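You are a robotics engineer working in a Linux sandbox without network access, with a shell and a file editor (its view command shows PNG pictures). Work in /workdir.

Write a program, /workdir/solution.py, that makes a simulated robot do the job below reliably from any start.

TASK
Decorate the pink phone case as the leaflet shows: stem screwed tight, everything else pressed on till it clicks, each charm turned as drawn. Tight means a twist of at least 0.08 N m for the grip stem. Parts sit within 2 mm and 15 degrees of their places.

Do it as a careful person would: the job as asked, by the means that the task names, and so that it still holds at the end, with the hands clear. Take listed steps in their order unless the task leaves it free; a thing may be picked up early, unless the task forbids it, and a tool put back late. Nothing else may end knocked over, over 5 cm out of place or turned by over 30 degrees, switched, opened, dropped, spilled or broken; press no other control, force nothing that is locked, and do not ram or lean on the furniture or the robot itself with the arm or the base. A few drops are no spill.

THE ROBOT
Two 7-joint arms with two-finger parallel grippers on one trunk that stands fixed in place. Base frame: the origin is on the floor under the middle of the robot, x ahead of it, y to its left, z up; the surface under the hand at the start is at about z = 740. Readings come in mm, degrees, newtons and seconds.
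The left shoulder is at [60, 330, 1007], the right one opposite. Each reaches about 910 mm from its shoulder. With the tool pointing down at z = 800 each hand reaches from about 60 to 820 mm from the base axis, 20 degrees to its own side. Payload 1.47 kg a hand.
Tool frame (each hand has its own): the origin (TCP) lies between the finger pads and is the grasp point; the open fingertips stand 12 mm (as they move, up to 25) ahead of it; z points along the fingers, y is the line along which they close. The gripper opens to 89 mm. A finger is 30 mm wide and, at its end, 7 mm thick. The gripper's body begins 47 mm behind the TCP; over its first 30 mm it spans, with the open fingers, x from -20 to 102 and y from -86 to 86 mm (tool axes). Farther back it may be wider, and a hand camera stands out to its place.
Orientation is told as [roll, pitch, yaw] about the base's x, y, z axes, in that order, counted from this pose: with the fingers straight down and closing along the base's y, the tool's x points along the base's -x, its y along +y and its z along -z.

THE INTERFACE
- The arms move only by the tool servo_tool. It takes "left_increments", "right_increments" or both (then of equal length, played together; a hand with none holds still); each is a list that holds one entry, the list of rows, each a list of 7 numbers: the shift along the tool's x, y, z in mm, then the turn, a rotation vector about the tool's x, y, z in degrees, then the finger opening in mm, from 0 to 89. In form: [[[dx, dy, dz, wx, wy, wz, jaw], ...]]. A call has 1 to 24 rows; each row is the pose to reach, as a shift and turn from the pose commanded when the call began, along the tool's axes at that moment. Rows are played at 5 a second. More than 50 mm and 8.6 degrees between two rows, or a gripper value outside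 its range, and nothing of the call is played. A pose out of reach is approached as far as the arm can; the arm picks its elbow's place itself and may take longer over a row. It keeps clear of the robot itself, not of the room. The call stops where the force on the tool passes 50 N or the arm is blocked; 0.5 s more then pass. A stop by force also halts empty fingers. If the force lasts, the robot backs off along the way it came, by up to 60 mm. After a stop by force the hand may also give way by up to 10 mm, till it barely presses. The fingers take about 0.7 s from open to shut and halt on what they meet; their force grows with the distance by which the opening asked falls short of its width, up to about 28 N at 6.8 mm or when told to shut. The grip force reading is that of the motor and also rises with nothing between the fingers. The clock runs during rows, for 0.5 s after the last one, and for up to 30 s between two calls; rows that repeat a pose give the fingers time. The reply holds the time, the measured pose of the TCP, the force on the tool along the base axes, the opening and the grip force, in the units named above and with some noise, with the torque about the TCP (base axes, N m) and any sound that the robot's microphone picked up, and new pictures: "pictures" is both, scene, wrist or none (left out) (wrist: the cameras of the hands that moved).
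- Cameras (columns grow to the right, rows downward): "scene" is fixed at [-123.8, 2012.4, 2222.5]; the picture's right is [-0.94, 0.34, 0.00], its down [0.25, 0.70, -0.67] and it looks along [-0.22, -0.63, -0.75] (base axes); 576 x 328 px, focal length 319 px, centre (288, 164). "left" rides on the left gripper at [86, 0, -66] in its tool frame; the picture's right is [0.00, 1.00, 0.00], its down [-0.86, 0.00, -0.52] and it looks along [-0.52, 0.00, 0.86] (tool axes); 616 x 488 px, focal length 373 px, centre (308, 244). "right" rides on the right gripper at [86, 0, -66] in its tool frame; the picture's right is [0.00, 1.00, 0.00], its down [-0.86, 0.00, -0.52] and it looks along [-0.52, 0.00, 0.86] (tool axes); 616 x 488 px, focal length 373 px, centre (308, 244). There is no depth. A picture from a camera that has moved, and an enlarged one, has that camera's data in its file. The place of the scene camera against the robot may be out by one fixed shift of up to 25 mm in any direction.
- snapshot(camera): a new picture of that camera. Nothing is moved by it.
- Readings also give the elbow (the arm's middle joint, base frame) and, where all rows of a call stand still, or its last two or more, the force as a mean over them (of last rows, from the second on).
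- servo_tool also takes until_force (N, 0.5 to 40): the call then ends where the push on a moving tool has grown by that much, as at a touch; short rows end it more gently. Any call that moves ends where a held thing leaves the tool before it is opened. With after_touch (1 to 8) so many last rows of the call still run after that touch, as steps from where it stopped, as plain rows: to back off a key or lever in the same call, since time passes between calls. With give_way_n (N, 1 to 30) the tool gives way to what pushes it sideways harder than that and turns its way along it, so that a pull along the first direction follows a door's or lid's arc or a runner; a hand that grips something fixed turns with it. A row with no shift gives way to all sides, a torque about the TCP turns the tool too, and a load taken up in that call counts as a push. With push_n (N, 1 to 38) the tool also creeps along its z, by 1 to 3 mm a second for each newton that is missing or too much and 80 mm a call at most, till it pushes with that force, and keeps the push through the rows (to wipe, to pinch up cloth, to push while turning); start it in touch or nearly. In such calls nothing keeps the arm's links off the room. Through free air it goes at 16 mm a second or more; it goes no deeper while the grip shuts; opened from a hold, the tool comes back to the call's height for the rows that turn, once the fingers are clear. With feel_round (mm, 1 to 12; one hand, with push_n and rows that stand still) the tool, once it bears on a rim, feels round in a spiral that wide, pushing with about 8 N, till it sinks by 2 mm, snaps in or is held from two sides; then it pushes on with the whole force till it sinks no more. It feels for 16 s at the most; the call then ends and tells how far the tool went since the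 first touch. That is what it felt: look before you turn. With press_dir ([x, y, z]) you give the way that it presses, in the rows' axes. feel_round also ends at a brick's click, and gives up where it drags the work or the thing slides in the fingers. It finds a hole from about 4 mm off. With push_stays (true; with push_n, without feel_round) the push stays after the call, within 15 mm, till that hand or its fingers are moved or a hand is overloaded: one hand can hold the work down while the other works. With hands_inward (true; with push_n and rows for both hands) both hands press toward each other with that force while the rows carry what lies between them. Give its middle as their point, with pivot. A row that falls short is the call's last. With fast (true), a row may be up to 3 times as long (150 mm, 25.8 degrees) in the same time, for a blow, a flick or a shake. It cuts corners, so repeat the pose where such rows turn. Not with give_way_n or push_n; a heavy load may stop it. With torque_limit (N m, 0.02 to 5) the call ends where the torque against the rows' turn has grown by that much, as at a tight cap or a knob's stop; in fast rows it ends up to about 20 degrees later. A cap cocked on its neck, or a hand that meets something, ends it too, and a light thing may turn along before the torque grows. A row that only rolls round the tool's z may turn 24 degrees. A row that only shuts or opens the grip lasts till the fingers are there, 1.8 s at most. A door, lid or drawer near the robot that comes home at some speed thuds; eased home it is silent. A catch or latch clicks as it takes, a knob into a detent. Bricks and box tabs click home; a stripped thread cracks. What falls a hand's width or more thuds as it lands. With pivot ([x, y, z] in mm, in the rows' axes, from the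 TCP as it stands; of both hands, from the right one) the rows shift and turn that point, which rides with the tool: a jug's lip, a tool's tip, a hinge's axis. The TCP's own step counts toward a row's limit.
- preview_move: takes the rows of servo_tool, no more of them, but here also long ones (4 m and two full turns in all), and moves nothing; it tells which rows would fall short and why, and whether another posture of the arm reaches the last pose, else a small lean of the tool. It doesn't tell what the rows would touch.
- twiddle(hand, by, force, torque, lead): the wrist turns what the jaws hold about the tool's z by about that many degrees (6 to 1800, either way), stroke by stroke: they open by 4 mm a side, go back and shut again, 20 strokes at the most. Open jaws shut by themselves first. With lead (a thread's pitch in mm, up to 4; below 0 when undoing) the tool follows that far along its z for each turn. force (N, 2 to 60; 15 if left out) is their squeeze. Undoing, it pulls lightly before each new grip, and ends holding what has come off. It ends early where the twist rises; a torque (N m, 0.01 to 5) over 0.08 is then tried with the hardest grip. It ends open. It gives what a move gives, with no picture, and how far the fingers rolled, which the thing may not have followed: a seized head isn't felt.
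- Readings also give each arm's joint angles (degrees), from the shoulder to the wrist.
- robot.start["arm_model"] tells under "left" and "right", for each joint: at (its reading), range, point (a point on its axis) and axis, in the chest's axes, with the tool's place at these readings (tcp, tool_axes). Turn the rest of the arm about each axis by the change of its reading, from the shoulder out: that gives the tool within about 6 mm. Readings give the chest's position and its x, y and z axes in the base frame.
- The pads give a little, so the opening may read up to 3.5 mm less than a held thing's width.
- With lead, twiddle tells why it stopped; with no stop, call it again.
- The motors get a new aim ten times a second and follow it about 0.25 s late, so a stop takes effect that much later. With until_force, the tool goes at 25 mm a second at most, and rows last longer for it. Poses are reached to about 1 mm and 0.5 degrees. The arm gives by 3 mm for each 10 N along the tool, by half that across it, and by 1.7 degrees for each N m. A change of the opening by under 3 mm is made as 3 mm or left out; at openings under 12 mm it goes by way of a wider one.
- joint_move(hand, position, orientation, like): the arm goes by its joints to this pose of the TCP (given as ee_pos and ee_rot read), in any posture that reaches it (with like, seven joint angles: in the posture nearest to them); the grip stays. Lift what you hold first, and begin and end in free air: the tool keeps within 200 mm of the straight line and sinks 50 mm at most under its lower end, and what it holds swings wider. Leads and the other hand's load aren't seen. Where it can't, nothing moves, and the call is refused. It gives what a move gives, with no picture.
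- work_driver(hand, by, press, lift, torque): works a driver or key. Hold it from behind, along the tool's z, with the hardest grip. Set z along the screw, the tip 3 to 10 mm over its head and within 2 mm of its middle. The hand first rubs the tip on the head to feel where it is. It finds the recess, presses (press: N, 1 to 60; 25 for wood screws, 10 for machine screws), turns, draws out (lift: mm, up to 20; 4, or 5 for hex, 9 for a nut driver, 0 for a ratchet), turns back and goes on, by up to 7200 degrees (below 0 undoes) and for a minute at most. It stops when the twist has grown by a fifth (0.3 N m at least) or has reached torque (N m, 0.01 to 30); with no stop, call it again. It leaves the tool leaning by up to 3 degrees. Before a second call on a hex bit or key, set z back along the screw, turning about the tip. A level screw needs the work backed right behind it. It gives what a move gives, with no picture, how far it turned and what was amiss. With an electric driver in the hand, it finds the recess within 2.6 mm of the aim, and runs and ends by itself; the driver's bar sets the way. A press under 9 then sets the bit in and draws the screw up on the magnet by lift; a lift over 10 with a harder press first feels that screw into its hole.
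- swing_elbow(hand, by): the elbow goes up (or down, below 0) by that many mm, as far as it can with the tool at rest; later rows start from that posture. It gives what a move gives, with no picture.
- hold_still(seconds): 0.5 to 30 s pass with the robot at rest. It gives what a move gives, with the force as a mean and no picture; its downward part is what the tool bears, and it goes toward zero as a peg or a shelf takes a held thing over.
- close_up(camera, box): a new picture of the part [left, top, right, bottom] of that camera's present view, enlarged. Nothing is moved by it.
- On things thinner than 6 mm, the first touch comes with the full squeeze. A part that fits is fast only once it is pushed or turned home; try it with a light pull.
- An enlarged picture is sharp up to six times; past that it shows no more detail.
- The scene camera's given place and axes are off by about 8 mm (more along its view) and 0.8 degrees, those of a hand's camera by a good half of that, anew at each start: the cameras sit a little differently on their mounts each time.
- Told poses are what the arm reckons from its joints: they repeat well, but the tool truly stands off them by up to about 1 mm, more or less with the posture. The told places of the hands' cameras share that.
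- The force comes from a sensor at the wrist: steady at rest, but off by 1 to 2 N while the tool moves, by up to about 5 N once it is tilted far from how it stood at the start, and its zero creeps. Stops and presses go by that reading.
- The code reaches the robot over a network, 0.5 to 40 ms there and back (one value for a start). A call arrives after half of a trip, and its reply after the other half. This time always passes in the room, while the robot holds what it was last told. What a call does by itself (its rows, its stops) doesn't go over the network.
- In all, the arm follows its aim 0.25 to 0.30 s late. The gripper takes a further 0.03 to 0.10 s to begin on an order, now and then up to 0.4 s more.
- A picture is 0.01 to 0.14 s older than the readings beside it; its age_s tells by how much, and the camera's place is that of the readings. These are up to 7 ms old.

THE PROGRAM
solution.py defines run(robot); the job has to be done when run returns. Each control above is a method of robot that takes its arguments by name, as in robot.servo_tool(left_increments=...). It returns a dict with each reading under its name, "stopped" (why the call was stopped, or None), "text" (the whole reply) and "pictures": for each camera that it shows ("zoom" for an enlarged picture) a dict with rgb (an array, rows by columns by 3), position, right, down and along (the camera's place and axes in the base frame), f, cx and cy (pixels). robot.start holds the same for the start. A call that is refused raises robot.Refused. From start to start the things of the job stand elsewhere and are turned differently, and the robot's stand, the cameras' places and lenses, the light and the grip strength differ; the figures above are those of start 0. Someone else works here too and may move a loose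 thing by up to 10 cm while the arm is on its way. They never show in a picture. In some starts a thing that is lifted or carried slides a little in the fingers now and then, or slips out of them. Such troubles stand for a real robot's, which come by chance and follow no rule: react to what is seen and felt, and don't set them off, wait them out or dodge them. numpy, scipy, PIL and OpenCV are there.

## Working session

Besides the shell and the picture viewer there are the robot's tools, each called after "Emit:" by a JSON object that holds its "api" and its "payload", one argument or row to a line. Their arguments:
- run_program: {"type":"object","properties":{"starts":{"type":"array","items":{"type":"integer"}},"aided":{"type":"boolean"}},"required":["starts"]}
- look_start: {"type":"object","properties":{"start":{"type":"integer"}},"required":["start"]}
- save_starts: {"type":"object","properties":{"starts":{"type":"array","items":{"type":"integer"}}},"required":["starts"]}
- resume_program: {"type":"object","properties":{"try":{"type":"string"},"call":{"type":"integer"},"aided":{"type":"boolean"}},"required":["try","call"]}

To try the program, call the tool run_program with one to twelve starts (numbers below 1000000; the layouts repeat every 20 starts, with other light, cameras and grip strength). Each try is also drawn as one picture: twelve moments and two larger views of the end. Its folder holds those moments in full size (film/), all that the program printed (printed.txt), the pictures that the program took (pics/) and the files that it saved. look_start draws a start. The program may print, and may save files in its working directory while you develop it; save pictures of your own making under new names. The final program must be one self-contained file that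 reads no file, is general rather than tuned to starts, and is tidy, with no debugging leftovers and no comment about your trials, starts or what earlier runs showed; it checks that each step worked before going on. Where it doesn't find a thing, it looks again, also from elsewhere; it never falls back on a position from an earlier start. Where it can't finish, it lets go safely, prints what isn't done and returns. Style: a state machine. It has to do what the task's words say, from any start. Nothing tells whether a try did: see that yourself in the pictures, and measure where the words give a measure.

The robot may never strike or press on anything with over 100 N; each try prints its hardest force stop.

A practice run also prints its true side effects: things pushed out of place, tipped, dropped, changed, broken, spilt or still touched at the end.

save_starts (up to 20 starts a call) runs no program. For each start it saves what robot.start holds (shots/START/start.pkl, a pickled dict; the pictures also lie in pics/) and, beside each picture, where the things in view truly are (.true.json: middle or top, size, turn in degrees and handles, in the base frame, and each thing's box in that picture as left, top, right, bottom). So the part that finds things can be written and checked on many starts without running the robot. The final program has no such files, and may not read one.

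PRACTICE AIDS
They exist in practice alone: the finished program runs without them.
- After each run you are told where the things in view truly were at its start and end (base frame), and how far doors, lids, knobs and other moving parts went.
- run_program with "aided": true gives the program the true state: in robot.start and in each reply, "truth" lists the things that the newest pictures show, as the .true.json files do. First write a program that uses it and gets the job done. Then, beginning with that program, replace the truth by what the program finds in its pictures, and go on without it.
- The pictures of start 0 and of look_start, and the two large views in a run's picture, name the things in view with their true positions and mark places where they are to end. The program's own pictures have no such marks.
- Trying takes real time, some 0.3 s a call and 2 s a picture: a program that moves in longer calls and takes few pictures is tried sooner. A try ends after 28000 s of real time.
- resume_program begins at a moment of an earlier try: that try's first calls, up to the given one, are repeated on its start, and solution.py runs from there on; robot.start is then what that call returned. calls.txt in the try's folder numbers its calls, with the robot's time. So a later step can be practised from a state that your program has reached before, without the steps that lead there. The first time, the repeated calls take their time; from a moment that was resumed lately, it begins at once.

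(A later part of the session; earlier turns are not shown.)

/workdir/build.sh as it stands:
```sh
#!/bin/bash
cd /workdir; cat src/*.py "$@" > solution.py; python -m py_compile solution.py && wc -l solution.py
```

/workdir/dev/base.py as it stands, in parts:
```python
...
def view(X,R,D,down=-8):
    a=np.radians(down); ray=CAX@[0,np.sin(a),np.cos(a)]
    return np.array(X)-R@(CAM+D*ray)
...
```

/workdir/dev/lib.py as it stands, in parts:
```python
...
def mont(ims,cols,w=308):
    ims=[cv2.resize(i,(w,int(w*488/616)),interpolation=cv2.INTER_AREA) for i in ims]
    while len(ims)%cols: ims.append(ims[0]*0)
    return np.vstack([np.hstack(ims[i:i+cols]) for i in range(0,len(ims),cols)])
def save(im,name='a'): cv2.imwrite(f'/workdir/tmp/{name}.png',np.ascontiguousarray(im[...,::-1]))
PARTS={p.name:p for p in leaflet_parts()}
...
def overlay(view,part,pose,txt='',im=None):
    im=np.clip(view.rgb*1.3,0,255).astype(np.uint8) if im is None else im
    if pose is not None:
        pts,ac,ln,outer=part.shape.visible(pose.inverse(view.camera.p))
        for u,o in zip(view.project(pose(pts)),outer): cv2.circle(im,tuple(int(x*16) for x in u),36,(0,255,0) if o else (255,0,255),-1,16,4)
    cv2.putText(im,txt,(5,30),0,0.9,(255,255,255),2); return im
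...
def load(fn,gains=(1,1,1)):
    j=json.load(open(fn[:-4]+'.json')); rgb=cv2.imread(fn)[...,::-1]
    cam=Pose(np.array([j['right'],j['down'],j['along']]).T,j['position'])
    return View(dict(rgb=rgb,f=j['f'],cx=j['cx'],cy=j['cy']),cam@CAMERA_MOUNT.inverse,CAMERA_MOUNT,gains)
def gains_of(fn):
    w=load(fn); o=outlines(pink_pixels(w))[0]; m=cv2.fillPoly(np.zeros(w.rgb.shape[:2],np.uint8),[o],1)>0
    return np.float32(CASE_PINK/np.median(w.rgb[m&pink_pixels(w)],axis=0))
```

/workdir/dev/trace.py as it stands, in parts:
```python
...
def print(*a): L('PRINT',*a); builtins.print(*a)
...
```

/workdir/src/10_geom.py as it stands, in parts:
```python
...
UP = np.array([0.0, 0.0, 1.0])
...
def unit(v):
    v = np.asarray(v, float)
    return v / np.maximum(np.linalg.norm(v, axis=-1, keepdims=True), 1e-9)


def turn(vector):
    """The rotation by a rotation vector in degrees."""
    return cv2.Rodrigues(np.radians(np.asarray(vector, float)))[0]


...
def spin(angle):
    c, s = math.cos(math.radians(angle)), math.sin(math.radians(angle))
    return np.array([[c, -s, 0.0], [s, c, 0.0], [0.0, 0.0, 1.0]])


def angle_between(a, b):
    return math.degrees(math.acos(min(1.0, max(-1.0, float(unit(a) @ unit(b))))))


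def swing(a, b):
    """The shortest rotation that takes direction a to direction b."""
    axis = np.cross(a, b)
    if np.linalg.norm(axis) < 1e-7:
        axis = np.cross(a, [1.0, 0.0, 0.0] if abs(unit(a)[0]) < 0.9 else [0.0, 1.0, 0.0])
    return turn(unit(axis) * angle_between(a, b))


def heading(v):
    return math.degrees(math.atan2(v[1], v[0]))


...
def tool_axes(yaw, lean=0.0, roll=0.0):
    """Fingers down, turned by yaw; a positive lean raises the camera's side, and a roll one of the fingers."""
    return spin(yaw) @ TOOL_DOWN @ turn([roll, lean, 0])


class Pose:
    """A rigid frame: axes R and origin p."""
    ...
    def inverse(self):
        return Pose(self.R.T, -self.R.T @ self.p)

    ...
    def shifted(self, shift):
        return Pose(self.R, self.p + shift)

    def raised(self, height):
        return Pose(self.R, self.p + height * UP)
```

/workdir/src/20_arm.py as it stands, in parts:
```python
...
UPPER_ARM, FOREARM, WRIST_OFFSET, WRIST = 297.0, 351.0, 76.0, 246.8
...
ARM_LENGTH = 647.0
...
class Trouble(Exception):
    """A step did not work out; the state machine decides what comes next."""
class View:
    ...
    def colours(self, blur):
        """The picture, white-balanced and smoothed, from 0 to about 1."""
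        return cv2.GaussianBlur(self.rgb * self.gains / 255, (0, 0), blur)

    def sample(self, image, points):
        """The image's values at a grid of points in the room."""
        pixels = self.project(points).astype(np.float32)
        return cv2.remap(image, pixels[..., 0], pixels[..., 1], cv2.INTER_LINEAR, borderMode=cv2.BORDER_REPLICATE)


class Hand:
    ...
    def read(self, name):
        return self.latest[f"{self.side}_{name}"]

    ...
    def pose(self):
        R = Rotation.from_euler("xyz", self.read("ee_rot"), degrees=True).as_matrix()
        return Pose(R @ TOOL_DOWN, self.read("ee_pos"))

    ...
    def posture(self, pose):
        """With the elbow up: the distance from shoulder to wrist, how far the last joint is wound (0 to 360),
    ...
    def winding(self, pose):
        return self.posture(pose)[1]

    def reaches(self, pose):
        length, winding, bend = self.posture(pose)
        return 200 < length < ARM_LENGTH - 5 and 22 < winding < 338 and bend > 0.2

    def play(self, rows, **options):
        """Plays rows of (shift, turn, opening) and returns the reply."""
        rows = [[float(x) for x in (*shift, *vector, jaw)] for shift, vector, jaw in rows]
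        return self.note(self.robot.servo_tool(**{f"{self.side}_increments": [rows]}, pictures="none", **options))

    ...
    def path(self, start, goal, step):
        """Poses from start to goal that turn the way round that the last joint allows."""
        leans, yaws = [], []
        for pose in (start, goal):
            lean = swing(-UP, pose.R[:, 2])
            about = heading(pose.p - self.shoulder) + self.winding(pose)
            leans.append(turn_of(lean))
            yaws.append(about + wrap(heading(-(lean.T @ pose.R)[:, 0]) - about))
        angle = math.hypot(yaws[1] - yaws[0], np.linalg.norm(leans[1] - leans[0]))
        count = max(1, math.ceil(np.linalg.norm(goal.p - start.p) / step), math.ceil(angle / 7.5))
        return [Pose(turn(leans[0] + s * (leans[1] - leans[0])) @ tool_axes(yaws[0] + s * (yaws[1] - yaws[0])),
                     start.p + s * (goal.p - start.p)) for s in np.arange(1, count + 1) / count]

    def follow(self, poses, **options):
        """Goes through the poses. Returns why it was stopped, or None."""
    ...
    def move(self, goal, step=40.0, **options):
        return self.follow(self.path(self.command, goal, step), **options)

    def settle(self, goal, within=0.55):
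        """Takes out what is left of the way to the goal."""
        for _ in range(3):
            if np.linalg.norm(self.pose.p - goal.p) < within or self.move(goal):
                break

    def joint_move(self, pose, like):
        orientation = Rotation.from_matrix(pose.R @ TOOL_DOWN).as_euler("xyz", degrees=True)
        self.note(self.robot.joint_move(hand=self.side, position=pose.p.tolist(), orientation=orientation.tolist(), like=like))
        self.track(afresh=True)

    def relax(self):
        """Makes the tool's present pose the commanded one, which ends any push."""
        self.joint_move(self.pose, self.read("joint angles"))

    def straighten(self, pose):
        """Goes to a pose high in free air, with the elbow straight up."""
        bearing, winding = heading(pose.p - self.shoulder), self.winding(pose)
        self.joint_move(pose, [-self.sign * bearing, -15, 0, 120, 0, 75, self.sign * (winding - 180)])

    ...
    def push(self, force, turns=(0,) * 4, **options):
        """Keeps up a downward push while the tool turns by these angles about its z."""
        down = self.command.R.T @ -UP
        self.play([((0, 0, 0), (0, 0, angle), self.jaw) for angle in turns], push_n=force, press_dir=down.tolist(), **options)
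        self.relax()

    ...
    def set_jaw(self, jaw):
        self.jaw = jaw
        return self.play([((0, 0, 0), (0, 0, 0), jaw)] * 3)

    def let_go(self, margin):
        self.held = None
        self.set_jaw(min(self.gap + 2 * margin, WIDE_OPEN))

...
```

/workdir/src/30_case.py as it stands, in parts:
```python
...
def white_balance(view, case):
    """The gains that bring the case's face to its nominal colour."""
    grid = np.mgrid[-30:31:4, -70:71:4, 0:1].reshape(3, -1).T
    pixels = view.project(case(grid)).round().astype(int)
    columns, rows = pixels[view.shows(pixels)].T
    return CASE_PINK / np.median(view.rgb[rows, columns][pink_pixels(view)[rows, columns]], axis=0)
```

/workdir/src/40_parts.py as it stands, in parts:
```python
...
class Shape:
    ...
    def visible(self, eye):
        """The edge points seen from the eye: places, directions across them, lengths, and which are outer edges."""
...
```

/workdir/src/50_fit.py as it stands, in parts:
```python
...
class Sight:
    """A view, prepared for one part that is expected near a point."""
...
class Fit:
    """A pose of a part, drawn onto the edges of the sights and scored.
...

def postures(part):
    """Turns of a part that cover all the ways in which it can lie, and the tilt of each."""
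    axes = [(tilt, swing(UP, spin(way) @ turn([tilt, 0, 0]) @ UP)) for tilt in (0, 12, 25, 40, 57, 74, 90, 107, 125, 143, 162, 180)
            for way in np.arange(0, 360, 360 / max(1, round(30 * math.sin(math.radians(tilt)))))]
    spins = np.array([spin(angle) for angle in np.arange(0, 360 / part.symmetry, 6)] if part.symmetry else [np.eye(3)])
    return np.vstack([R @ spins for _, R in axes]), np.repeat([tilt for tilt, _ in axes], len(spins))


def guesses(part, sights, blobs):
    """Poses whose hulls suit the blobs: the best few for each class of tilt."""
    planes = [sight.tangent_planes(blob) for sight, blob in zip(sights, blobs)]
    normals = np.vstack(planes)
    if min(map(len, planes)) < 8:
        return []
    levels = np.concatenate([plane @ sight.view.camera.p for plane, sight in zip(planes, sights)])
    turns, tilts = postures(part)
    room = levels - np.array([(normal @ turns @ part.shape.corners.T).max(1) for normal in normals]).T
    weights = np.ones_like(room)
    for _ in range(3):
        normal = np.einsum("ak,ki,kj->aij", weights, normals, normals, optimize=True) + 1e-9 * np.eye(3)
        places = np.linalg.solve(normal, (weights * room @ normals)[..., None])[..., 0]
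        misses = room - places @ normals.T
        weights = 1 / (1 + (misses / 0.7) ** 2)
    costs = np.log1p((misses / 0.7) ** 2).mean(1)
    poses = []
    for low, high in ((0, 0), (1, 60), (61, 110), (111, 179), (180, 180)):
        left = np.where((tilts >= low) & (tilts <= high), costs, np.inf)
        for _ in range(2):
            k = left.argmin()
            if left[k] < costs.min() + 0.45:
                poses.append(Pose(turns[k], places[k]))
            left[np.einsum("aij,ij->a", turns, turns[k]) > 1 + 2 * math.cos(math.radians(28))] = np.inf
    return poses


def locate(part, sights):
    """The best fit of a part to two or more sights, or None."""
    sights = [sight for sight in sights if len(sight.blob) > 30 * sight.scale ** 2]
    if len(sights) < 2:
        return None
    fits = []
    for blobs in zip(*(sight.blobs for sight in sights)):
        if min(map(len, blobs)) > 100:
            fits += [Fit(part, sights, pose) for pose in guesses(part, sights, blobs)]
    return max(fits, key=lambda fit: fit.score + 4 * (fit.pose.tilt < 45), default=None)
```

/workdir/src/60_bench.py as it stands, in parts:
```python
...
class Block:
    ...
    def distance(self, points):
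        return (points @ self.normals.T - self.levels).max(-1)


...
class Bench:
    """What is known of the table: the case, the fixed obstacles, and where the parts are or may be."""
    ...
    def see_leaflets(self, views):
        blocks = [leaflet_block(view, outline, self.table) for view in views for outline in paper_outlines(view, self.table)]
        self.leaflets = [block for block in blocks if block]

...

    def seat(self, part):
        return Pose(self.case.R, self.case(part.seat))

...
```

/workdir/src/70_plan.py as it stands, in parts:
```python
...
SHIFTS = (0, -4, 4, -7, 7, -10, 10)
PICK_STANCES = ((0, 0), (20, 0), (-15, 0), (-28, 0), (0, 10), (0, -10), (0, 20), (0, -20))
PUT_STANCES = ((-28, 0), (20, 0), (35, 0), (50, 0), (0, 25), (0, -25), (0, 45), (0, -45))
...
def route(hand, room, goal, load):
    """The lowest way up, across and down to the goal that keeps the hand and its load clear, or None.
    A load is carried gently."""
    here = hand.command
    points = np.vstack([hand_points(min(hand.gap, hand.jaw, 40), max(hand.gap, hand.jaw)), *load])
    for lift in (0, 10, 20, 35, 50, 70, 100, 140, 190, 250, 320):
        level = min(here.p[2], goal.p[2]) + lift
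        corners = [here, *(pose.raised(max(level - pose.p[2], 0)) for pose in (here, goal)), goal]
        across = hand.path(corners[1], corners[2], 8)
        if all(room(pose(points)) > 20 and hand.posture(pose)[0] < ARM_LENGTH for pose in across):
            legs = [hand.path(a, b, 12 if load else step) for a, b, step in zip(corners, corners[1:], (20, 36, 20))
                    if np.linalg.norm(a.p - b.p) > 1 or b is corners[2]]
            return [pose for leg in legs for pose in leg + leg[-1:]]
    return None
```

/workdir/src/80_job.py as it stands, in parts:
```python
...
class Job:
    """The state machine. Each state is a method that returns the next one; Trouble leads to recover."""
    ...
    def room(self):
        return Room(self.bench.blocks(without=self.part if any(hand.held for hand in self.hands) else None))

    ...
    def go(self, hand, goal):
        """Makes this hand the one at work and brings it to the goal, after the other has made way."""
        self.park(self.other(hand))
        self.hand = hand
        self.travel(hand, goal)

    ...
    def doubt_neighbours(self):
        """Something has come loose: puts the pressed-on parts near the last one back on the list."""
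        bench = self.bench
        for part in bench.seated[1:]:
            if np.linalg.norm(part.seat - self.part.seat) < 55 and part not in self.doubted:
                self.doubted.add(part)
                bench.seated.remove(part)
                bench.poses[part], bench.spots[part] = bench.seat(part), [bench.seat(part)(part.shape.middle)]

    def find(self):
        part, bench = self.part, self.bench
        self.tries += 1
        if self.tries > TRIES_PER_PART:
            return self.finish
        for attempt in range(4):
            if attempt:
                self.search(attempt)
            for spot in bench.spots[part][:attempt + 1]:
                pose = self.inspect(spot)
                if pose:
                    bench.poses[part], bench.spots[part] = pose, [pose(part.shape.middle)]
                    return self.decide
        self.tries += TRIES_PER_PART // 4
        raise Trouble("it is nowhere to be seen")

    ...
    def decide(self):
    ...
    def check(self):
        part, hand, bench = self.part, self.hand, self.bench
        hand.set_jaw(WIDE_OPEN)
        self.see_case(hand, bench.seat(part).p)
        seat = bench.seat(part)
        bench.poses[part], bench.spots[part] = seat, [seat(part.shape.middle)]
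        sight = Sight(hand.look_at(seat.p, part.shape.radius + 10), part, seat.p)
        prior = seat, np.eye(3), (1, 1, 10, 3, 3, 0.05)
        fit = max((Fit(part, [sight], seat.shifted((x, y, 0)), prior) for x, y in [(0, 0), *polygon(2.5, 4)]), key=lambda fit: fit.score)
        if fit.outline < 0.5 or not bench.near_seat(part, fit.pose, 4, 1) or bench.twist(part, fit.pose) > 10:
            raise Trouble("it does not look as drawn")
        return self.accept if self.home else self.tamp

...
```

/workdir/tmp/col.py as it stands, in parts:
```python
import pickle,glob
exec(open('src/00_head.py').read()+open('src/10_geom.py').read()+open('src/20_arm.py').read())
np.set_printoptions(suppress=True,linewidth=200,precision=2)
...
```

View /workdir/tmp/a.png

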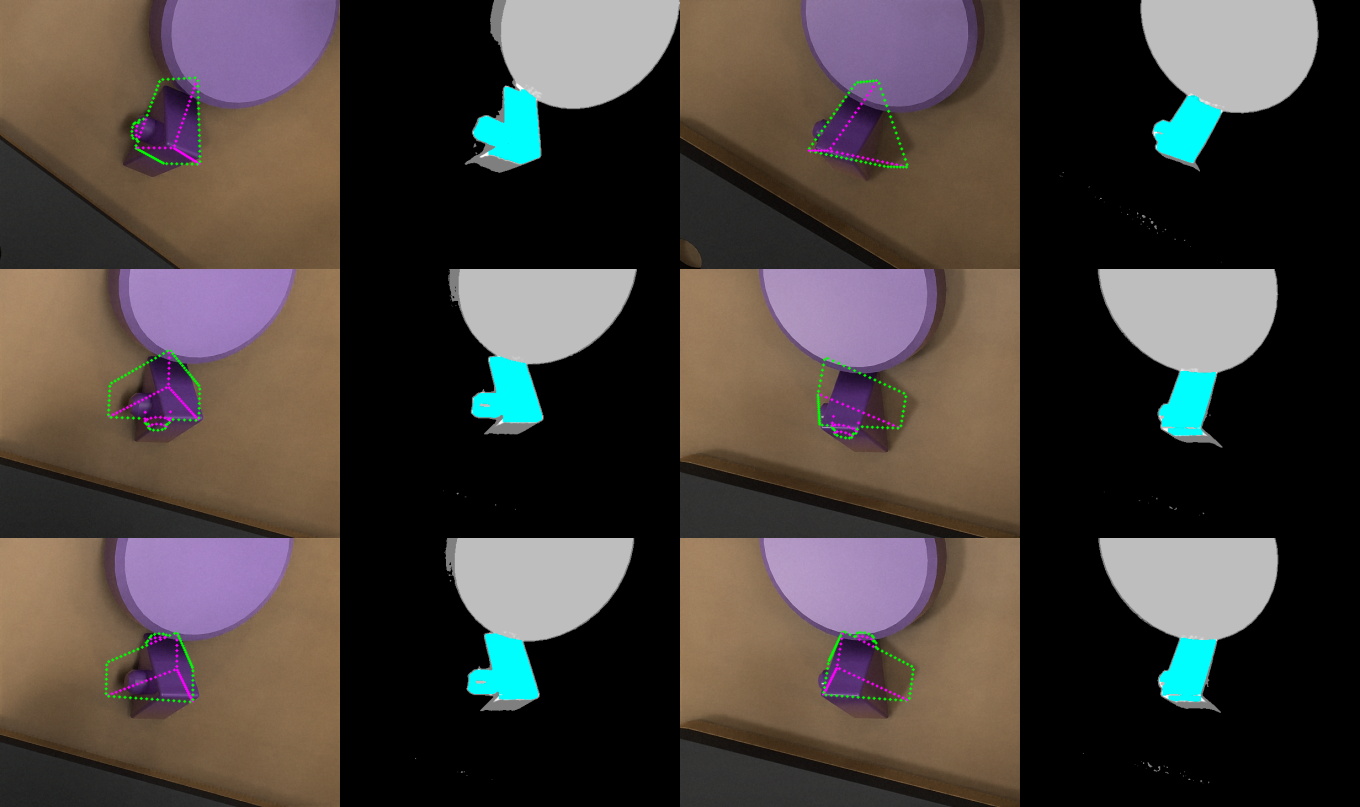

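```bash
cd /workdir && cat > tmp/tri2.py <<'E'
exec(open('/workdir/dev/lib.py').read())
d='runs/039_start85/pics/'; g=gains_of(d+'036_right.png'); part=PARTS['triangle']; ims=[]
def sweep(part,sights,centre,n=30):
    turns=postures(part)[0][::2]
    shifts=np.mgrid[-4.5:5:1.5,-4.5:5:1.5,-3:4:1.5].reshape(3,-1).T
    maps=[]
    for s in sights:
        dt=cv2.distanceTransform((~s.lines).astype(np.uint8),cv2.DIST_L2,3)/s.scale
        maps.append(np.exp(-dt**2/0.8**2)-0.5)
    out=[]
    for R in turns:
        P=Pose(R,centre-R@part.shape.middle); sc=0
        for s,m in zip(sights,maps):
            pts,_,ln,_=part.shape.visible(P.inverse(s.view.camera.p))
            sc=sc+s.view.sample(m,P(pts)+shifts[:,None])@ln
        out.append((sc.max(),P.shifted(shifts[sc.argmax()])))
    return [p for _,p in sorted(out,key=lambda x:-x[0])[:n]]
for a,b in ((672,674),(701,703),(788,790)):
    S=[Sight(load(d+'%d_zoom.png'%n,g),part,np.array([468,-37,750.])) for n in (a,b)]
    t0=time.time(); F0=locate(part,S)
    fits=[Fit(part,S,p) for p in sweep(part,S,F0.pose(part.shape.middle),60)]
    k=int(np.argmax([f.score for f in fits])); F=fits[k]; print(k,F.pose.p,F.pose.tilt,F.score,F.outline,F.amiss,time.time()-t0)
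    for s in S: ims+=[overlay(s.view,part,F.pose),cv2.cvtColor(np.uint8(255*s.lines),cv2.COLOR_GRAY2RGB)]
save(mont(ims,4,340))
E
python3 tmp/tri2.py
```

```text
20 [468.55 -35.56 748.6 ] 89.75974085146827 32.25702148569688 0.6734494903440515 0.08170731707317073 5.352319717407227
8 [469.04 -37.63 748.25] 90.04527654089857 42.423079146323815 0.7495308197509375 0.09569377990430622 5.30713152885437
1 [468.98 -37.67 748.46] 89.99160937144742 39.857992697284004 0.7456803843629449 0.1021377672209026 5.384406089782715
```

View /workdir/tmp/a.png

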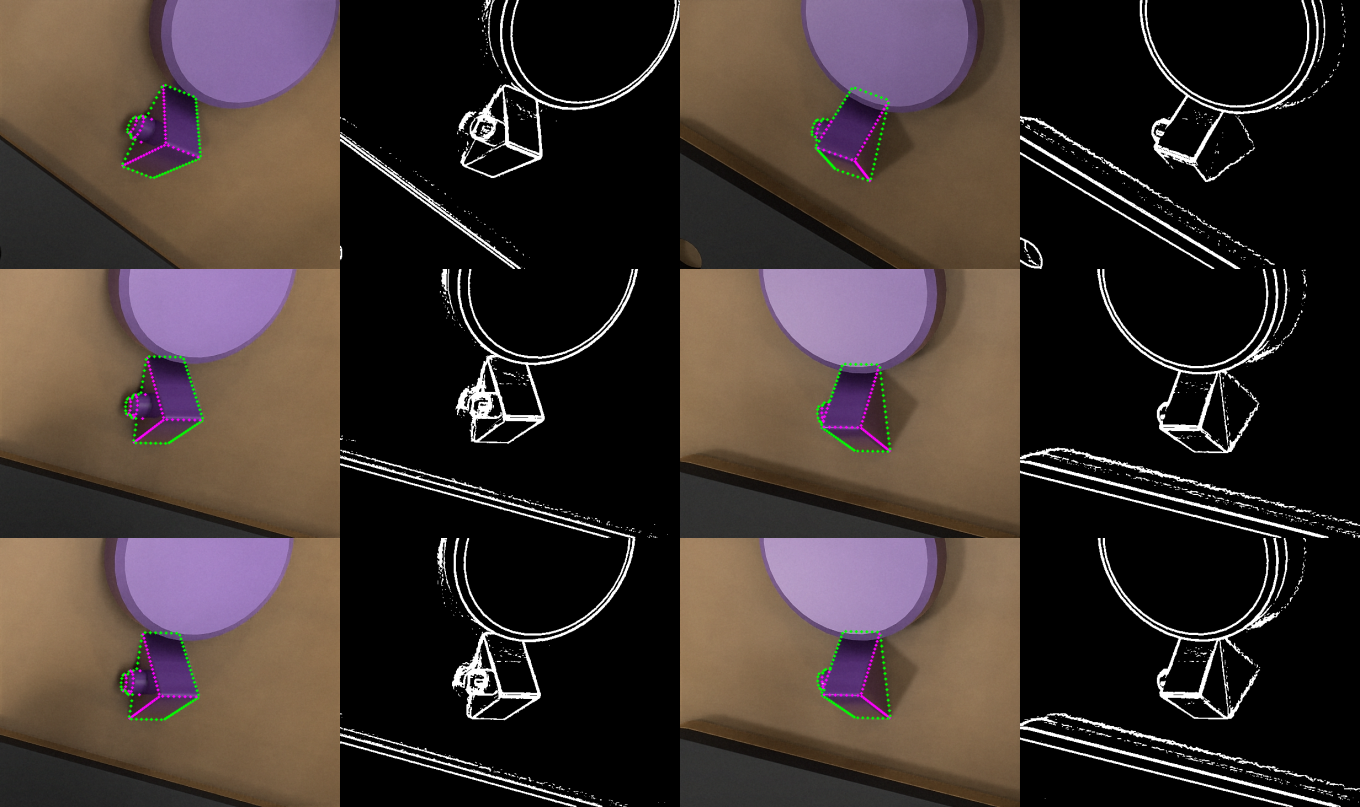

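```bash
cd /workdir && python3 - <<'E'
import re
def sub(fn,a,b):
    s=open(fn).read(); assert s.count(a)==1,(fn,a,s.count(a)); open(fn,'w').write(s.replace(a,b))
f='src/50_fit.py'
sub(f,'def postures(part):','def postures(part, step):')
sub(f,'np.arange(0, 360 / part.symmetry, 6)]','np.arange(0, 360 / part.symmetry, step)]')
sub(f,'turns, tilts = postures(part)','turns, tilts = postures(part, 6)')
sub(f,'''def locate(part, sights):''','''def sweep(part, sights, middle):
    """Poses round this middle whose edges lie best on the pictures' lines, whatever the colours."""
    shifts = np.mgrid[-4.5:5:1.5, -4.5:5:1.5, -3:4:1.5].reshape(3, -1).T
    gaps = [cv2.distanceTransform((~sight.lines).astype(np.uint8), cv2.DIST_L2, 3) / sight.scale for sight in sights]
    rewards, rated = [np.exp(-(gap / 0.8) ** 2) - 0.5 for gap in gaps], []
    for R in postures(part, 12)[0]:
        pose, scores = Pose(R, middle - R @ part.shape.middle), 0
        for sight, reward in zip(sights, rewards):
            points, _, lengths, _ = part.shape.visible(pose.inverse(sight.view.camera.p))
            scores = scores + sight.view.sample(reward, pose(points) + shifts[:, None]) @ lengths
        rated.append((scores.max(), pose.shifted(shifts[scores.argmax()])))
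    return [pose for _, pose in sorted(rated, key=lambda pair: -pair[0])[:60]]


def locate(part, sights):''')
sub(f,'''    return max(fits, key=lambda fit: fit.score + 4 * (fit.pose.tilt < 45), default=None)''',
'''    best = max(fits, key=lambda fit: fit.score, default=None)
    if best and not best.good and best.amiss < 0.45:
        fits += [Fit(part, sights, pose) for pose in sweep(part, sights, best.pose(part.shape.middle))]
    return max(fits, key=lambda fit: fit.score + 4 * (fit.pose.tilt < 45), default=None)''')

f='src/20_arm.py'
sub(f,'''    def play(self, rows''','''    def within_reach(self, pose):
        """The pose, drawn toward the shoulder if it would stretch the arm."""
        while (excess := self.posture(pose)[0] - ARM_LENGTH) > 0:
            pose = pose.shifted((excess + 0.5) * unit((self.shoulder - pose([0, 0, -WRIST])) * [1, 1, 0]))
        return pose

    def play(self, rows''')
sub(f,'''        return [Pose(turn(leans[0] + s * (leans[1] - leans[0])) @ tool_axes(yaws[0] + s * (yaws[1] - yaws[0])),
                     start.p + s * (goal.p - start.p)) for s in np.arange(1, count + 1) / count]''',
'''        poses = [Pose(turn(leans[0] + s * (leans[1] - leans[0])) @ tool_axes(yaws[0] + s * (yaws[1] - yaws[0])),
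                      start.p + s * (goal.p - start.p)) for s in np.arange(1, count + 1) / count]
        return [self.within_reach(pose) for pose in poses]''')
f='src/70_plan.py'
sub(f,"if all(room(pose(points)) > 20 and hand.posture(pose)[0] < ARM_LENGTH for pose in across):","if all(room(pose(points)) > 20 for pose in across):")
E
python3 tmp/tri.py; python3 -V; python3 - <<'E'
import pickle
s=pickle.load(open('/workdir/shots/0/start.pkl','rb')); print(s['arm_model']['left']['range'])
E
```

```text
[468.55 -35.56 748.6 ] 89.75974085146827 32.25702148569688 0.6734494903440515 0.08170731707317073 5.424089670181274
[469.04 -37.63 748.25] 90.04527654089857 42.423079146323815 0.7495308197509375 0.09569377990430622 5.328381061553955
[468.98 -37.67 748.46] 89.99160937144742 39.857992697284004 0.7456803843629449 0.1021377672209026 5.47014045715332
Python 3.13.15
[[-175.0, 175.0], [-116.0, 118.0], [-175.0, 175.0], [-3.0, 181.0], [-175.0, 175.0], [-95.0, 178.0], [-175.0, 175.0]]
```

```bash
cd /workdir && python3 - <<'E'
def sub(fn,a,b):
    s=open(fn).read(); assert s.count(a)==1,(fn,a,s.count(a)); open(fn,'w').write(s.replace(a,b))
f='src/20_arm.py'
sub(f,'''        while (excess := self.posture(pose)[0] - ARM_LENGTH) > 0:
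            pose = pose.shifted((excess + 0.5) * unit((self.shoulder - pose([0, 0, -WRIST])) * [1, 1, 0]))
        return pose
''','''        for _ in range(3):
            excess = self.posture(pose)[0] - ARM_LENGTH + 3
            if excess < 0.2:
                break
            pose = pose.shifted(excess * unit((self.shoulder - pose([0, 0, -WRIST])) * [1, 1, 0]))
        return pose
''')
sub(f,'''        """Makes the tool's present pose the commanded one, which ends any push."""
        self.joint_move(self.pose, self.read("joint angles"))
''','''        """Makes the tool's present pose the commanded one, which ends any push. Bends back an overstretched elbow."""
        like = list(self.read("joint angles"))
        like[3] = 45 if like[3] < 10 else like[3]
        self.joint_move(self.pose, like)
''')
E
cat > tmp/probe_stretch.py <<'E'
def run(robot):
    np.set_printoptions(suppress=True,precision=1,linewidth=200)
    J=Job(robot); h=J.hands[0]
    J.hands[1].straighten(Pose(tool_axes(-90),[340,-400,1020]))
    def show(t,r=None): print(t,h.pose.p,'len %.1f'%h.posture(h.pose)[0],'j',np.array(h.read('joint angles')),(r or '')[:60])
    for yaw,lean,z in ((280,8,960),(100,-10,1000),(180,0,940)):
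        P=Pose(tool_axes(yaw,lean),[520,80,z]); h.straighten(P); show('start')
        way=unit((P.p-h.shoulder)*[1,1,0])
        r=h.move(P.shifted(260*way)); show('clamped',r)
        r=h.move(h.command.raised(80)); show('up',r)
        r=h.move(P); show('back',r)
        r=h.move(P.shifted(260*way)); 
        for k in range(3):
            r=h.follow([h.command.shifted(3*j*way) for j in range(1,5)]); show('beyond',r)
        c=h.command; r=h.follow([Pose(turn(1.5*j*np.cross(way,UP))@c.R,c.p+6*j*way) for j in range(1,9)]); show('lean',r)
        r=h.move(P); show('back',r)
        if r:
            h.relax(); show('relaxed'); r=h.move(P); show('back',r)
E
./build.sh tmp/probe_stretch.py
```

```text
1677 solution.py
```

Emit:
{"api": "run_program", "payload": {
  "starts": [96],
  "aided": true
}}

```text
start 96: the program ran to its end; ended at 59 s after 31 calls; force stops 0; side effects: none; picture: runs/040_start96/film.png
truly, at the start (base frame, mm): star charm middle [599.0, 170.0, 754.0], turned -70.0 degrees; round charm middle [648.0, 170.0, 754.0], turned -90.0 degrees; triangle charm middle [625.0, -181.0, 754.0], turned -115.0 degrees; square charm middle [658.0, 233.0, 758.0], turned 164.0 degrees; heart charm middle [550.0, -190.0, 758.0], turned -117.0 degrees; diamond charm middle [648.0, -130.0, 754.0], turned -120.0 degrees; hexagon charm middle [623.0, 220.0, 754.0], turned -75.0 degrees; camera guard middle [442.0, 114.0, 744.0], turned 165.0 degrees; grip stem middle [548.0, -130.0, 759.0], turned -90.0 degrees; grip disc middle [536.0, -59.0, 745.0], turned 94.0 degrees; pentagon charm middle [599.0, -130.0, 754.0], turned -65.0 degrees; oval charm middle [573.0, 220.0, 754.0], turned -65.0 degrees; charm case middle [588.0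, 20.0, 762.0], turned -90.0 degrees
truly, at the end (base frame, mm): star charm middle [599.0, 170.0, 754.0], turned -70.0 degrees; round charm middle [648.0, 170.0, 754.0], turned -90.0 degrees; triangle charm middle [625.0, -181.0, 754.0], turned -115.0 degrees; square charm middle [658.0, 233.0, 758.0], turned 164.0 degrees; heart charm middle [550.0, -190.0, 758.0], turned -117.0 degrees; diamond charm middle [648.0, -130.0, 754.0], turned -120.0 degrees; hexagon charm middle [623.0, 220.0, 754.0], turned -75.0 degrees; camera guard middle [442.0, 114.0, 744.0], turned 165.0 degrees; grip stem middle [548.0, -130.0, 759.0], turned -90.0 degrees; grip disc middle [536.0, -59.0, 745.0], turned 94.0 degrees; charm case middle [588.0, 20.0, 762.0], turned -90.0 degrees; oval charm middle [573.0, 220.0, 754.0], turned -65.0 degrees; pentagon charm middle [599.0, -130.0, 754.0], turned -65.0 degrees; leaflet middle [874.0, 52.0, 873.0], turned -96.0 degrees
start [520.1  79.9 960.1] len 513.2 j [ 31.7  14.7  -0.6  98.7  -6.4  71.9 133.4] 
clamped [645.6  16.1 960.3] len 643.4 j [ 30.8  53.2  -1.2  37.9  -4.9  93.9 129.9] 
up [ 617.2   33.3 1041. ] len 643.2 j [ 31.1  45.3  -1.6  38.2  -4.8 101.4 129.1] 
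back [520.1  80.4 959.7] len 512.3 j [ 29.4  14.6   1.8  98.9  -6.6  71.8 133.5] 
beyond [650.8  13.1 959.2] len 649.1 j [ 30.5  62.6   0.2  21.1  -6.2 101.4 129.6] the arm fell short
beyond [650.9  13.4 958.3] len 648.8 j [ 30.4  62.5   0.2  21.4  -6.2 101.3 129.6] the arm fell short
beyond [650.9  13.3 958.4] len 648.8 j [ 30.4  62.5   0.2  21.4  -6.2 101.3 129.6] the arm fell short
lean [693.5  -9.5 957.5] len 640.7 j [ 30.5  53.2  -0.6  41.2  -6.   78.8 131.7] 
back [520.2  79.9 959.7] len 511.9 j [ 31.7  14.5  -0.6  99.1  -6.4  71.5 133.4] 
start [ 519.6   80.3 1000.1] len 535.4 j [ 31.3  14.7   0.5  92.1  -7.6  80.  -46.4] 
clamped [629.3  27.  999.8] len 645.2 j [ 31.   50.6   0.2  35.7  -7.8 100.2 -49.8] 
up [ 594.5   47.8 1080.3] len 643.9 j [ 31.   41.9   0.4  37.   -8.1 107.5 -50.7] 
back [519.4  80.2 999.7] len 535.1 j [ 30.3  14.7   1.8  92.1  -7.9  80.  -46.1] 
beyond [634.2  24.7 999.6] len 649.1 j [ 31.9  56.9  -3.2  24.6  -5.3 104.7 -51.1] the arm fell short
beyond [635.3  24.9 998.4] len 649.1 j [ 31.8  57.2  -3.2  24.2  -5.2 104.8 -51.2] the arm fell short
beyond [635.5  23.8 997.6] len 648.9 j [ 32.1  56.9  -4.4  24.9  -4.2 104.2 -51.3] the arm fell short
lean [678.1   1.1 997.9] len 641.2 j [ 34.5  49.5  -9.5  41.1  -0.5  83.8 -50.4] 
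back [ 520.    79.8 1000. ] len 534.1 j [ 39.7  14.6  -9.1  92.5  -5.4  79.3 -47.9] 
start [519.1  79.8 939.9] len 481.8 j [ 29.   11.4  -0.4 107.4  -0.2  61.1  28.7] 
clamped [670.5  -1.2 939.7] len 644.4 j [28.5 56.5  0.  36.1  0.  87.4 28.3] 
up [ 645.6   13.5 1020.3] len 644.2 j [28.3 48.4  0.1 36.9  0.1 94.6 28.3] 
back [519.8  79.7 940.1] len 482.0 j [ 28.1  11.5   0.4 107.3   0.1  61.1  28.3] 
beyond [673.9  -3.6 939.5] len 647.7 j [28.5 67.6 -0.2 15.9  0.4 96.4 28.8] the arm fell short
beyond [675.6  -4.3 938.9] len 649.0 j [28.4 63.7 -0.1 23.1  0.3 93.  28.8] the arm fell short
beyond [676.3  -4.7 938. ] len 648.6 j [28.5 62.8 -0.2 25.1  0.4 91.8 28.8] the arm fell short
lean [718.2 -27.6 938.4] len 641.3 j [28.6 56.2 -0.2 40.6  0.3 70.8 28.6] 
back [519.8  80.9 940.3] len 481.2 j [ 28.3  11.3   0.1 107.6   0.1  60.9  28. ]
```

```bash
cd /workdir && sed -i 's/like\[3\] = 45 if like\[3\] < 10 else like\[3\]/like[3] = 55 if like[3] < 20 else like[3]/' src/20_arm.py && cat > tmp/probe_stretch.py <<'E'
def run(robot):
    np.set_printoptions(suppress=True,precision=1,linewidth=200)
    J=Job(robot); h=J.hands[0]
    J.hands[1].straighten(Pose(tool_axes(-90),[340,-400,1020]))
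    def show(t,r=None): print(t,h.pose.p,'len %.1f'%h.posture(h.pose)[0],'j',np.array(h.read('joint angles')),(r or '')[:60])
    for yaw,lean,z,back in ((280,8,960,0),(100,-10,1000,8)):
        P=Pose(tool_axes(yaw,lean),[520,80,z]); h.straighten(P)
        way=unit((P.p-h.shoulder)*[1,1,0])
        r=h.move(P.shifted(260*way)); h.move(h.command.shifted(-back*way)); show('clamped',r)
        like=np.array(h.read('joint angles'))+[0,20,0,-40,0,20,0]; h.joint_move(h.pose,like.tolist()); show('reversed')
        r=h.move(P); show('back',r)
        if r:
            h.relax(); show('relaxed'); r=h.move(P); show('back',r)
E
./build.sh tmp/probe_stretch.py
```

```text
1672 solution.py
```

Emit:
{"api": "run_program", "payload": {
  "starts": [96],
  "aided": true
}}

```text
start 96: the program ran to its end; ended at 30 s after 15 calls; force stops 0; side effects: none; picture: runs/041_start96/film.png
truly, at the start (base frame, mm): star charm middle [599.0, 170.0, 754.0], turned -70.0 degrees; round charm middle [648.0, 170.0, 754.0], turned -90.0 degrees; triangle charm middle [625.0, -181.0, 754.0], turned -115.0 degrees; square charm middle [658.0, 233.0, 758.0], turned 164.0 degrees; heart charm middle [550.0, -190.0, 758.0], turned -117.0 degrees; diamond charm middle [648.0, -130.0, 754.0], turned -120.0 degrees; hexagon charm middle [623.0, 220.0, 754.0], turned -75.0 degrees; camera guard middle [442.0, 114.0, 744.0], turned 165.0 degrees; grip stem middle [548.0, -130.0, 759.0], turned -90.0 degrees; grip disc middle [536.0, -59.0, 745.0], turned 94.0 degrees; pentagon charm middle [599.0, -130.0, 754.0], turned -65.0 degrees; oval charm middle [573.0, 220.0, 754.0], turned -65.0 degrees; charm case middle [588.0, 20.0, 762.0], turned -90.0 degrees
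truly, at the end (base frame, mm): star charm middle [599.0, 170.0, 754.0], turned -70.0 degrees; round charm middle [648.0, 170.0, 754.0], turned -90.0 degrees; triangle charm middle [625.0, -181.0, 754.0], turned -115.0 degrees; square charm middle [658.0, 233.0, 758.0], turned 164.0 degrees; heart charm middle [550.0, -190.0, 758.0], turned -117.0 degrees; diamond charm middle [648.0, -130.0, 754.0], turned -120.0 degrees; hexagon charm middle [623.0, 220.0, 754.0], turned -75.0 degrees; camera guard middle [442.0, 114.0, 744.0], turned 165.0 degrees; grip stem middle [548.0, -130.0, 759.0], turned -90.0 degrees; grip disc middle [536.0, -59.0, 745.0], turned 94.0 degrees; charm case middle [588.0, 20.0, 762.0], turned -90.0 degrees; oval charm middle [573.0, 220.0, 754.0], turned -65.0 degrees; pentagon charm middle [599.0, -130.0, 754.0], turned -65.0 degrees; leaflet middle [874.0, 52.0, 873.0], turned -96.0 degrees
clamped [645.5  16.  960.3] len 643.4 j [ 30.8  53.2  -1.2  38.   -4.9  93.9 129.9] 
reversed [645.8  15.7 960.5] len 642.9 j [ 30.6  70.   -1.1   6.9  -5.1 107.9 128.7] 
back [633.8  21.5 960.7] len 632.9 j [ 30.7  74.9  -1.2  -2.8  -5.2 113.3 128.4] the arm fell short
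relaxed [633.5  21.5 960.4] len 632.0 j [ 36.5  46.9 -12.6  49.6   3.   89.1 127.1] 
back [520.   79.6 960.5] len 513.6 j [ 43.6  15.1 -14.2  98.7  -2.4  71.8 130.5] 
clamped [ 622.    31.9 1000.5] len 637.3 j [ 31.5  45.3  -1.3  44.9  -6.8  96.3 -49.8] 
reversed [621.7  32.3 999.5] len 635.9 j [ 31.2  69.7  -1.7   0.   -6.8 116.6 -52.2] 
back [ 615.4   35.1 1000.7] len 630.4 j [ 31.3  72.   -1.8  -4.7  -6.8 119.1 -52.4] the arm fell short
relaxed [ 615.5   35.3 1000.8] len 631.0 j [ 43.7  44.4 -26.7  49.9  10.   94.6 -56.8] 
back [519.4  79.2 999.2] len 534.0 j [ 56.8  16.3 -28.9  92.6  -0.2  79.1 -51.7]
```

```bash
cd /workdir && python3 - <<'E'
def sub(fn,a,b):
    s=open(fn).read(); assert s.count(a)==1,(fn,a,s.count(a)); open(fn,'w').write(s.replace(a,b))
f='src/60_bench.py'
sub(f,'''    def seat(self, part):''','''    def place(self, part, pose):
        """Takes down where a part lies. A leaflet's foot, which is known less well, cannot be in the same place."""
        self.poses[part], self.spots[part] = pose, [pose(part.shape.middle)]
        corners = pose(part.shape.corners)
        for leaflet in self.leaflets:
            overlap = leaflet.levels[6] - (corners @ leaflet.normals[6]).min()
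            if leaflet.distance(corners).min() < 0 and overlap < 14:
                leaflet.levels -= overlap * leaflet.normals @ leaflet.normals[6]

    def seat(self, part):''')
f='src/80_job.py'
sub(f,"bench.poses[part], bench.spots[part] = bench.seat(part), [bench.seat(part)(part.shape.middle)]","bench.place(part, bench.seat(part))")
sub(f,"bench.poses[part], bench.spots[part] = pose, [pose(part.shape.middle)]","bench.place(part, pose)")
sub(f,"bench.poses[part], bench.spots[part] = seat, [seat(part.shape.middle)]","bench.place(part, seat)")
f='src/70_plan.py'
sub(f,"PICK_STANCES = ((0, 0), (20, 0), (-15, 0), (-28, 0), (0, 10)","PICK_STANCES = ((0, 0), (20, 0), (35, 0), (50, 0), (-15, 0), (-28, 0), (0, 10)")
E
cat > tmp/far.py <<'E'
exec(open('/workdir/dev/lib.py').read())
from scipy.spatial import ConvexHull
import copy
class Rb:
    start=pickle.load(open('/workdir/shots/0/start.pkl','rb')); Refused=ValueError
def stable(part):
    pts=part.shape.corners; com=part.shape.bulk.mean(0); h=ConvexHull(pts); out=[]
    for eq,sim in zip(h.equations,h.simplices):
        n=eq[:3]; q=com-(n@com+eq[3])*n; A=pts[sim].T
        w=np.linalg.lstsq(np.vstack([A,np.ones(3)]),np.r_[q,1],rcond=None)[0]
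        if w.min()>-1e-6:
            t=angle_between(-n,UP); hh=-(n@com+eq[3])
            if not any(abs(t-a)<4 and abs(hh-b)<0.3 for a,b,_ in out): out.append((t,hh,swing(n,-UP)))
    return out
J=Job(Rb); case=Pose(spin(-90),[639,70,769]); B=J.bench=Bench(case,J.parts)
vs=[load('runs/039_start99/pics/'+n+'.png') for n in ('002_left','004_right','006_left','008_right')]
for v in vs: v.gains=np.float32(white_balance(v,case))
B.see_leaflets(vs); L0=B.leaflets; rng=np.random.default_rng(int(sys.argv[1]))
for it in range(int(sys.argv[2])):
    cx,cy=[(488,20),(538,-30),(588,20),(638,70)][rng.integers(4)]
    B=J.bench=Bench(Pose(spin(-90),[cx,cy,769]),J.parts); B.leaflets=copy.deepcopy(L0)
    for l in B.leaflets: l.levels+=l.normals@[cx-639,cy-70,0]
    k=rng.choice([0,2,2,2,7,9]); part=J.part=J.parts[k]; B.seated=J.parts[:k]; st=stable(part); t,_,R=st[rng.integers(len(st))]
    R=spin(rng.uniform(0,360))@R; c=part.shape.corners@R.T; y=rng.uniform(-120,120); n=-B.leaflets[0].normals[6]; gap=rng.uniform(0,6)
    p=np.array([0,cy+y,740-c[:,2].min()]); p[0]=(-B.leaflets[0].levels[6]+7-gap-(c@n).max()-n[1]*p[1])/n[0]
    B.place(part,Pose(R,p)); J.tries=1; J.plan=None; t0=time.time()
    try: J.decide()
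    except Trouble as e: pass
    q=J.plan
    print(p.round(),part.name,'T%.0f gap %.0f'%(t,gap),('%s %s %s lean%d w%.0f'%(q.hand.side[0],q.then.__name__[:4],q.grip.stance,angle_between((q.source@q.grip.tool).R[:,2],-UP),q.hand.winding(q.source@q.grip.tool)) if q else 'NONE'),'%.0fs'%(time.time()-t0),flush=True)
E
(python3 tmp/far.py 1 20 > tmp/far1.txt & python3 tmp/far.py 2 20 > tmp/far2.txt; wait); sort -k1.2n tmp/far1.txt tmp/far2.txt
```

```text
[672. -98. 748.] round T90 gap 4 r set_ (0, -45) lean34 w267 1s
[673. -76. 745.] stem T23 gap 3 r gaug (0, 0) lean22 w311 0s
[674. -21. 758.] stem T180 gap 5 r hand (0, 0) lean0 w287 0s
[679.   4. 748.] round T90 gap 4 r set_ (0, 45) lean14 w333 1s
[680.  21. 748.] round T90 gap 6 l set_ (0, -45) lean14 w35 2s
[680. 122. 750.] disc T180 gap 3 l hand (0, 0) lean0 w28 0s
[682.  47. 744.] round T0 gap 6 l gaug (0, 0) lean0 w24 1s
[685.  55. 744.] round T0 gap 2 l gaug (0, 0) lean0 w25 1s
[ 716. -144.  750.] disc T180 gap 4 r hand (0, 0) lean0 w326 0s
[ 721. -135.  744.] stem T0 gap 4 r gaug (0, 0) lean0 w334 0s
[724. -98. 748.] hexagon T90 gap 4 r set_ (0, -45) lean35 w241 2s
[ 727. -137.  748.] hexagon T180 gap 2 r hand (0, 0) lean0 w336 0s
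[731.  24. 758.] stem T180 gap 3 r set_ (-15, 0) lean14 w309 3s
[731. -27. 744.] round T32 gap 5 r set_ (50, 0) lean50 w73 10s
[737.  34. 744.] round T0 gap 2 l gaug (-5, 0) lean4 w23 3s
[737.  63. 748.] round T180 gap 4 l set_ (50, 0) lean50 w286 5s
[740.  50. 744.] round T0 gap 0 l gaug (-5, 0) lean4 w26 4s
[740.  57. 748.] round T90 gap 5 r set_ (0, -25) lean50 w81 2s
[740.  78. 748.] round T180 gap 2 l hand (0, 0) lean0 w337 0s
[772. -54. 744.] stem T0 gap 5 r set_ (-15, 0) lean14 w314 2s
[775. -52. 748.] hexagon T180 gap 5 l set_ (50, 0) lean50 w270 8s
[775. -64. 744.] round T0 gap 5 r gaug (-10, 0) lean9 w332 4s
[777. -38. 744.] hexagon T0 gap 5 r set_ (-15, 0) lean14 w336 7s
[779.   5. 748.] round T180 gap 5 l set_ (50, 0) lean50 w300 5s
[779. -76. 748.] round T180 gap 0 r set_ (50, 0) lean50 w61 5s
[780. 132. 740.] disc T0 gap 4 l gaug (-10, 0) lean9 w27 9s
[781.  20. 744.] round T0 gap 4 l set_ (-15, 0) lean14 w27 8s
[786.  33. 744.] round T32 gap 0 l set_ (50, 0) lean49 w267 11s
[786. 115. 744.] round T0 gap 5 l gaug (-10, 0) lean9 w24 5s
[818. -18. 755.] stem T122 gap 2 r set_ (-28, 0) lean34 w169 1s
[819. -14. 750.] disc T180 gap 3 l set_ (35, 0) lean34 w204 13s
[822.  48. 740.] disc T0 gap 3 l gaug (30, 0) lean29 w213 10s
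[824. -28. 744.] round T32 gap 4 r set_ (50, 0) lean50 w95 10s
[825.  -7. 744.] round T32 gap 4 r set_ (50, 0) lean50 w106 11s
[828. -24. 744.] round T32 gap 0 r set_ (50, 0) lean49 w93 10s
[829.  17. 744.] round T0 gap 3 l set_ (35, 0) lean35 w224 9s
[831.  40. 744.] hexagon T0 gap 2 l set_ (35, 0) lean35 w223 4s
[831.  72. 744.] hexagon T34 gap 6 l set_ (20, 0) lean50 w267 3s
[831. -47. 748.] round T90 gap 2 r set_ (0, 45) lean34 w244 3s
[835.  74. 744.] round T0 gap 1 l set_ (35, 0) lean34 w219 9s
```

```bash
cd /workdir && cat > dev/foot.py <<'E'

# ---- dev: drop some parts at the leaflet's foot
_carry=Job.carry; _dropped=set()
def carry(self):
    hand=self.hand
    if self.part in _dropped or self.plan.then!=self.gauge or self.part.name not in FOOT: return _carry(self)
    _dropped.add(self.part); self.bench.poses.pop(self.part,None); rng=np.random.default_rng(len(_dropped)+int(hand.pose.p[0]))
    hand.move(hand.command.raised(12),4)
    Lf=sorted((l for l in self.bench.leaflets if l.distance(self.bench.case.p+(260,0,-25))<0),key=lambda l:l.levels[6]); Lf=Lf[len(Lf)//2]; n=-Lf.normals[6]
    y=self.bench.case.p[1]+hand.sign*rng.uniform(20,110); x=(-Lf.levels[6]+6-self.part.span-4-n[1]*y)/n[0]; p=np.array([x,y,self.bench.table+20])
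    for lean,w in ((25,30),(25,330),(35,30),(35,330),(45,40),(45,320)):
        R=tool_axes(heading(p-hand.shoulder)+w,lean); P=Pose(R,p-R@hand.held.p)
        if hand.reaches(P): break
    self.go(hand,P.shifted(-60*R[:,2]-20*n)); hand.move(P,6,until_force=4); hand.let_go(6); hand.move(P.shifted(-60*R[:,2]),10); hand.set_jaw(0)
    self.bench.spots[self.part]=[p]
    raise Trouble('DROPPED at foot')
Job.carry=carry
E
echo "FOOT=('stem','round','square','hexagon','disc')" > tmp/opt2.py; ./build.sh dev/trace.py dev/foot.py tmp/opt2.py; cat dev/sum.py
```

```text
1755 solution.py
import sys,glob,re
for f in sorted(glob.glob(f'/workdir/runs/{sys.argv[1]}*/trace.txt')):
    print('#####',f.split('/')[-2]); line=''
    for l in open(f):
        l=re.sub(r' +',' ',l.strip()).replace('[ ','[').replace(' ]',']'); t,_,b=l.partition(' ')
        if b.startswith('== '):
            w=b.split()
            if w[1]=='find': print(line); line=f'{t} {w[2]}:'
            elif w[1] not in('decide','pick','carry','gauge','insert','release','check','survey','screw'): line+=' '+w[1].upper()
        elif b.startswith('fit inspect'): line+=' T'+re.search(r'tilt (\d+)',b)[1]
        elif b.startswith('plan'): line+=' '+b[5]+b[b.index('('):b.index(')')+1].replace(' ','')
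        elif b.startswith('>') and len(sys.argv)>2: line+=' '+b[2:].replace('touch ','t').replace('press ','p').replace("{'snap'}",'S')
        elif b.startswith('PRINT'): line+=' !!'+b[6:].split(': ',1)[-1][:110]
        elif b.startswith('fit check') and len(sys.argv)>2: line+=' chk'+re.search(r'out (\S+)',b)[1]
        elif b.startswith('TRUTH'):
            d=eval(b[6:b.index('}')+1]); line+=' =>z%d y%d T%d'%(d['centre'][2],d['yaw'],d['tilt'])
        elif 'pop' in b or 'thud' in b or 'leant' in b or 'Traceback' in b: line+=' **'+re.search('pop|thud|leant|Traceback',b)[0]
    print(line)
```

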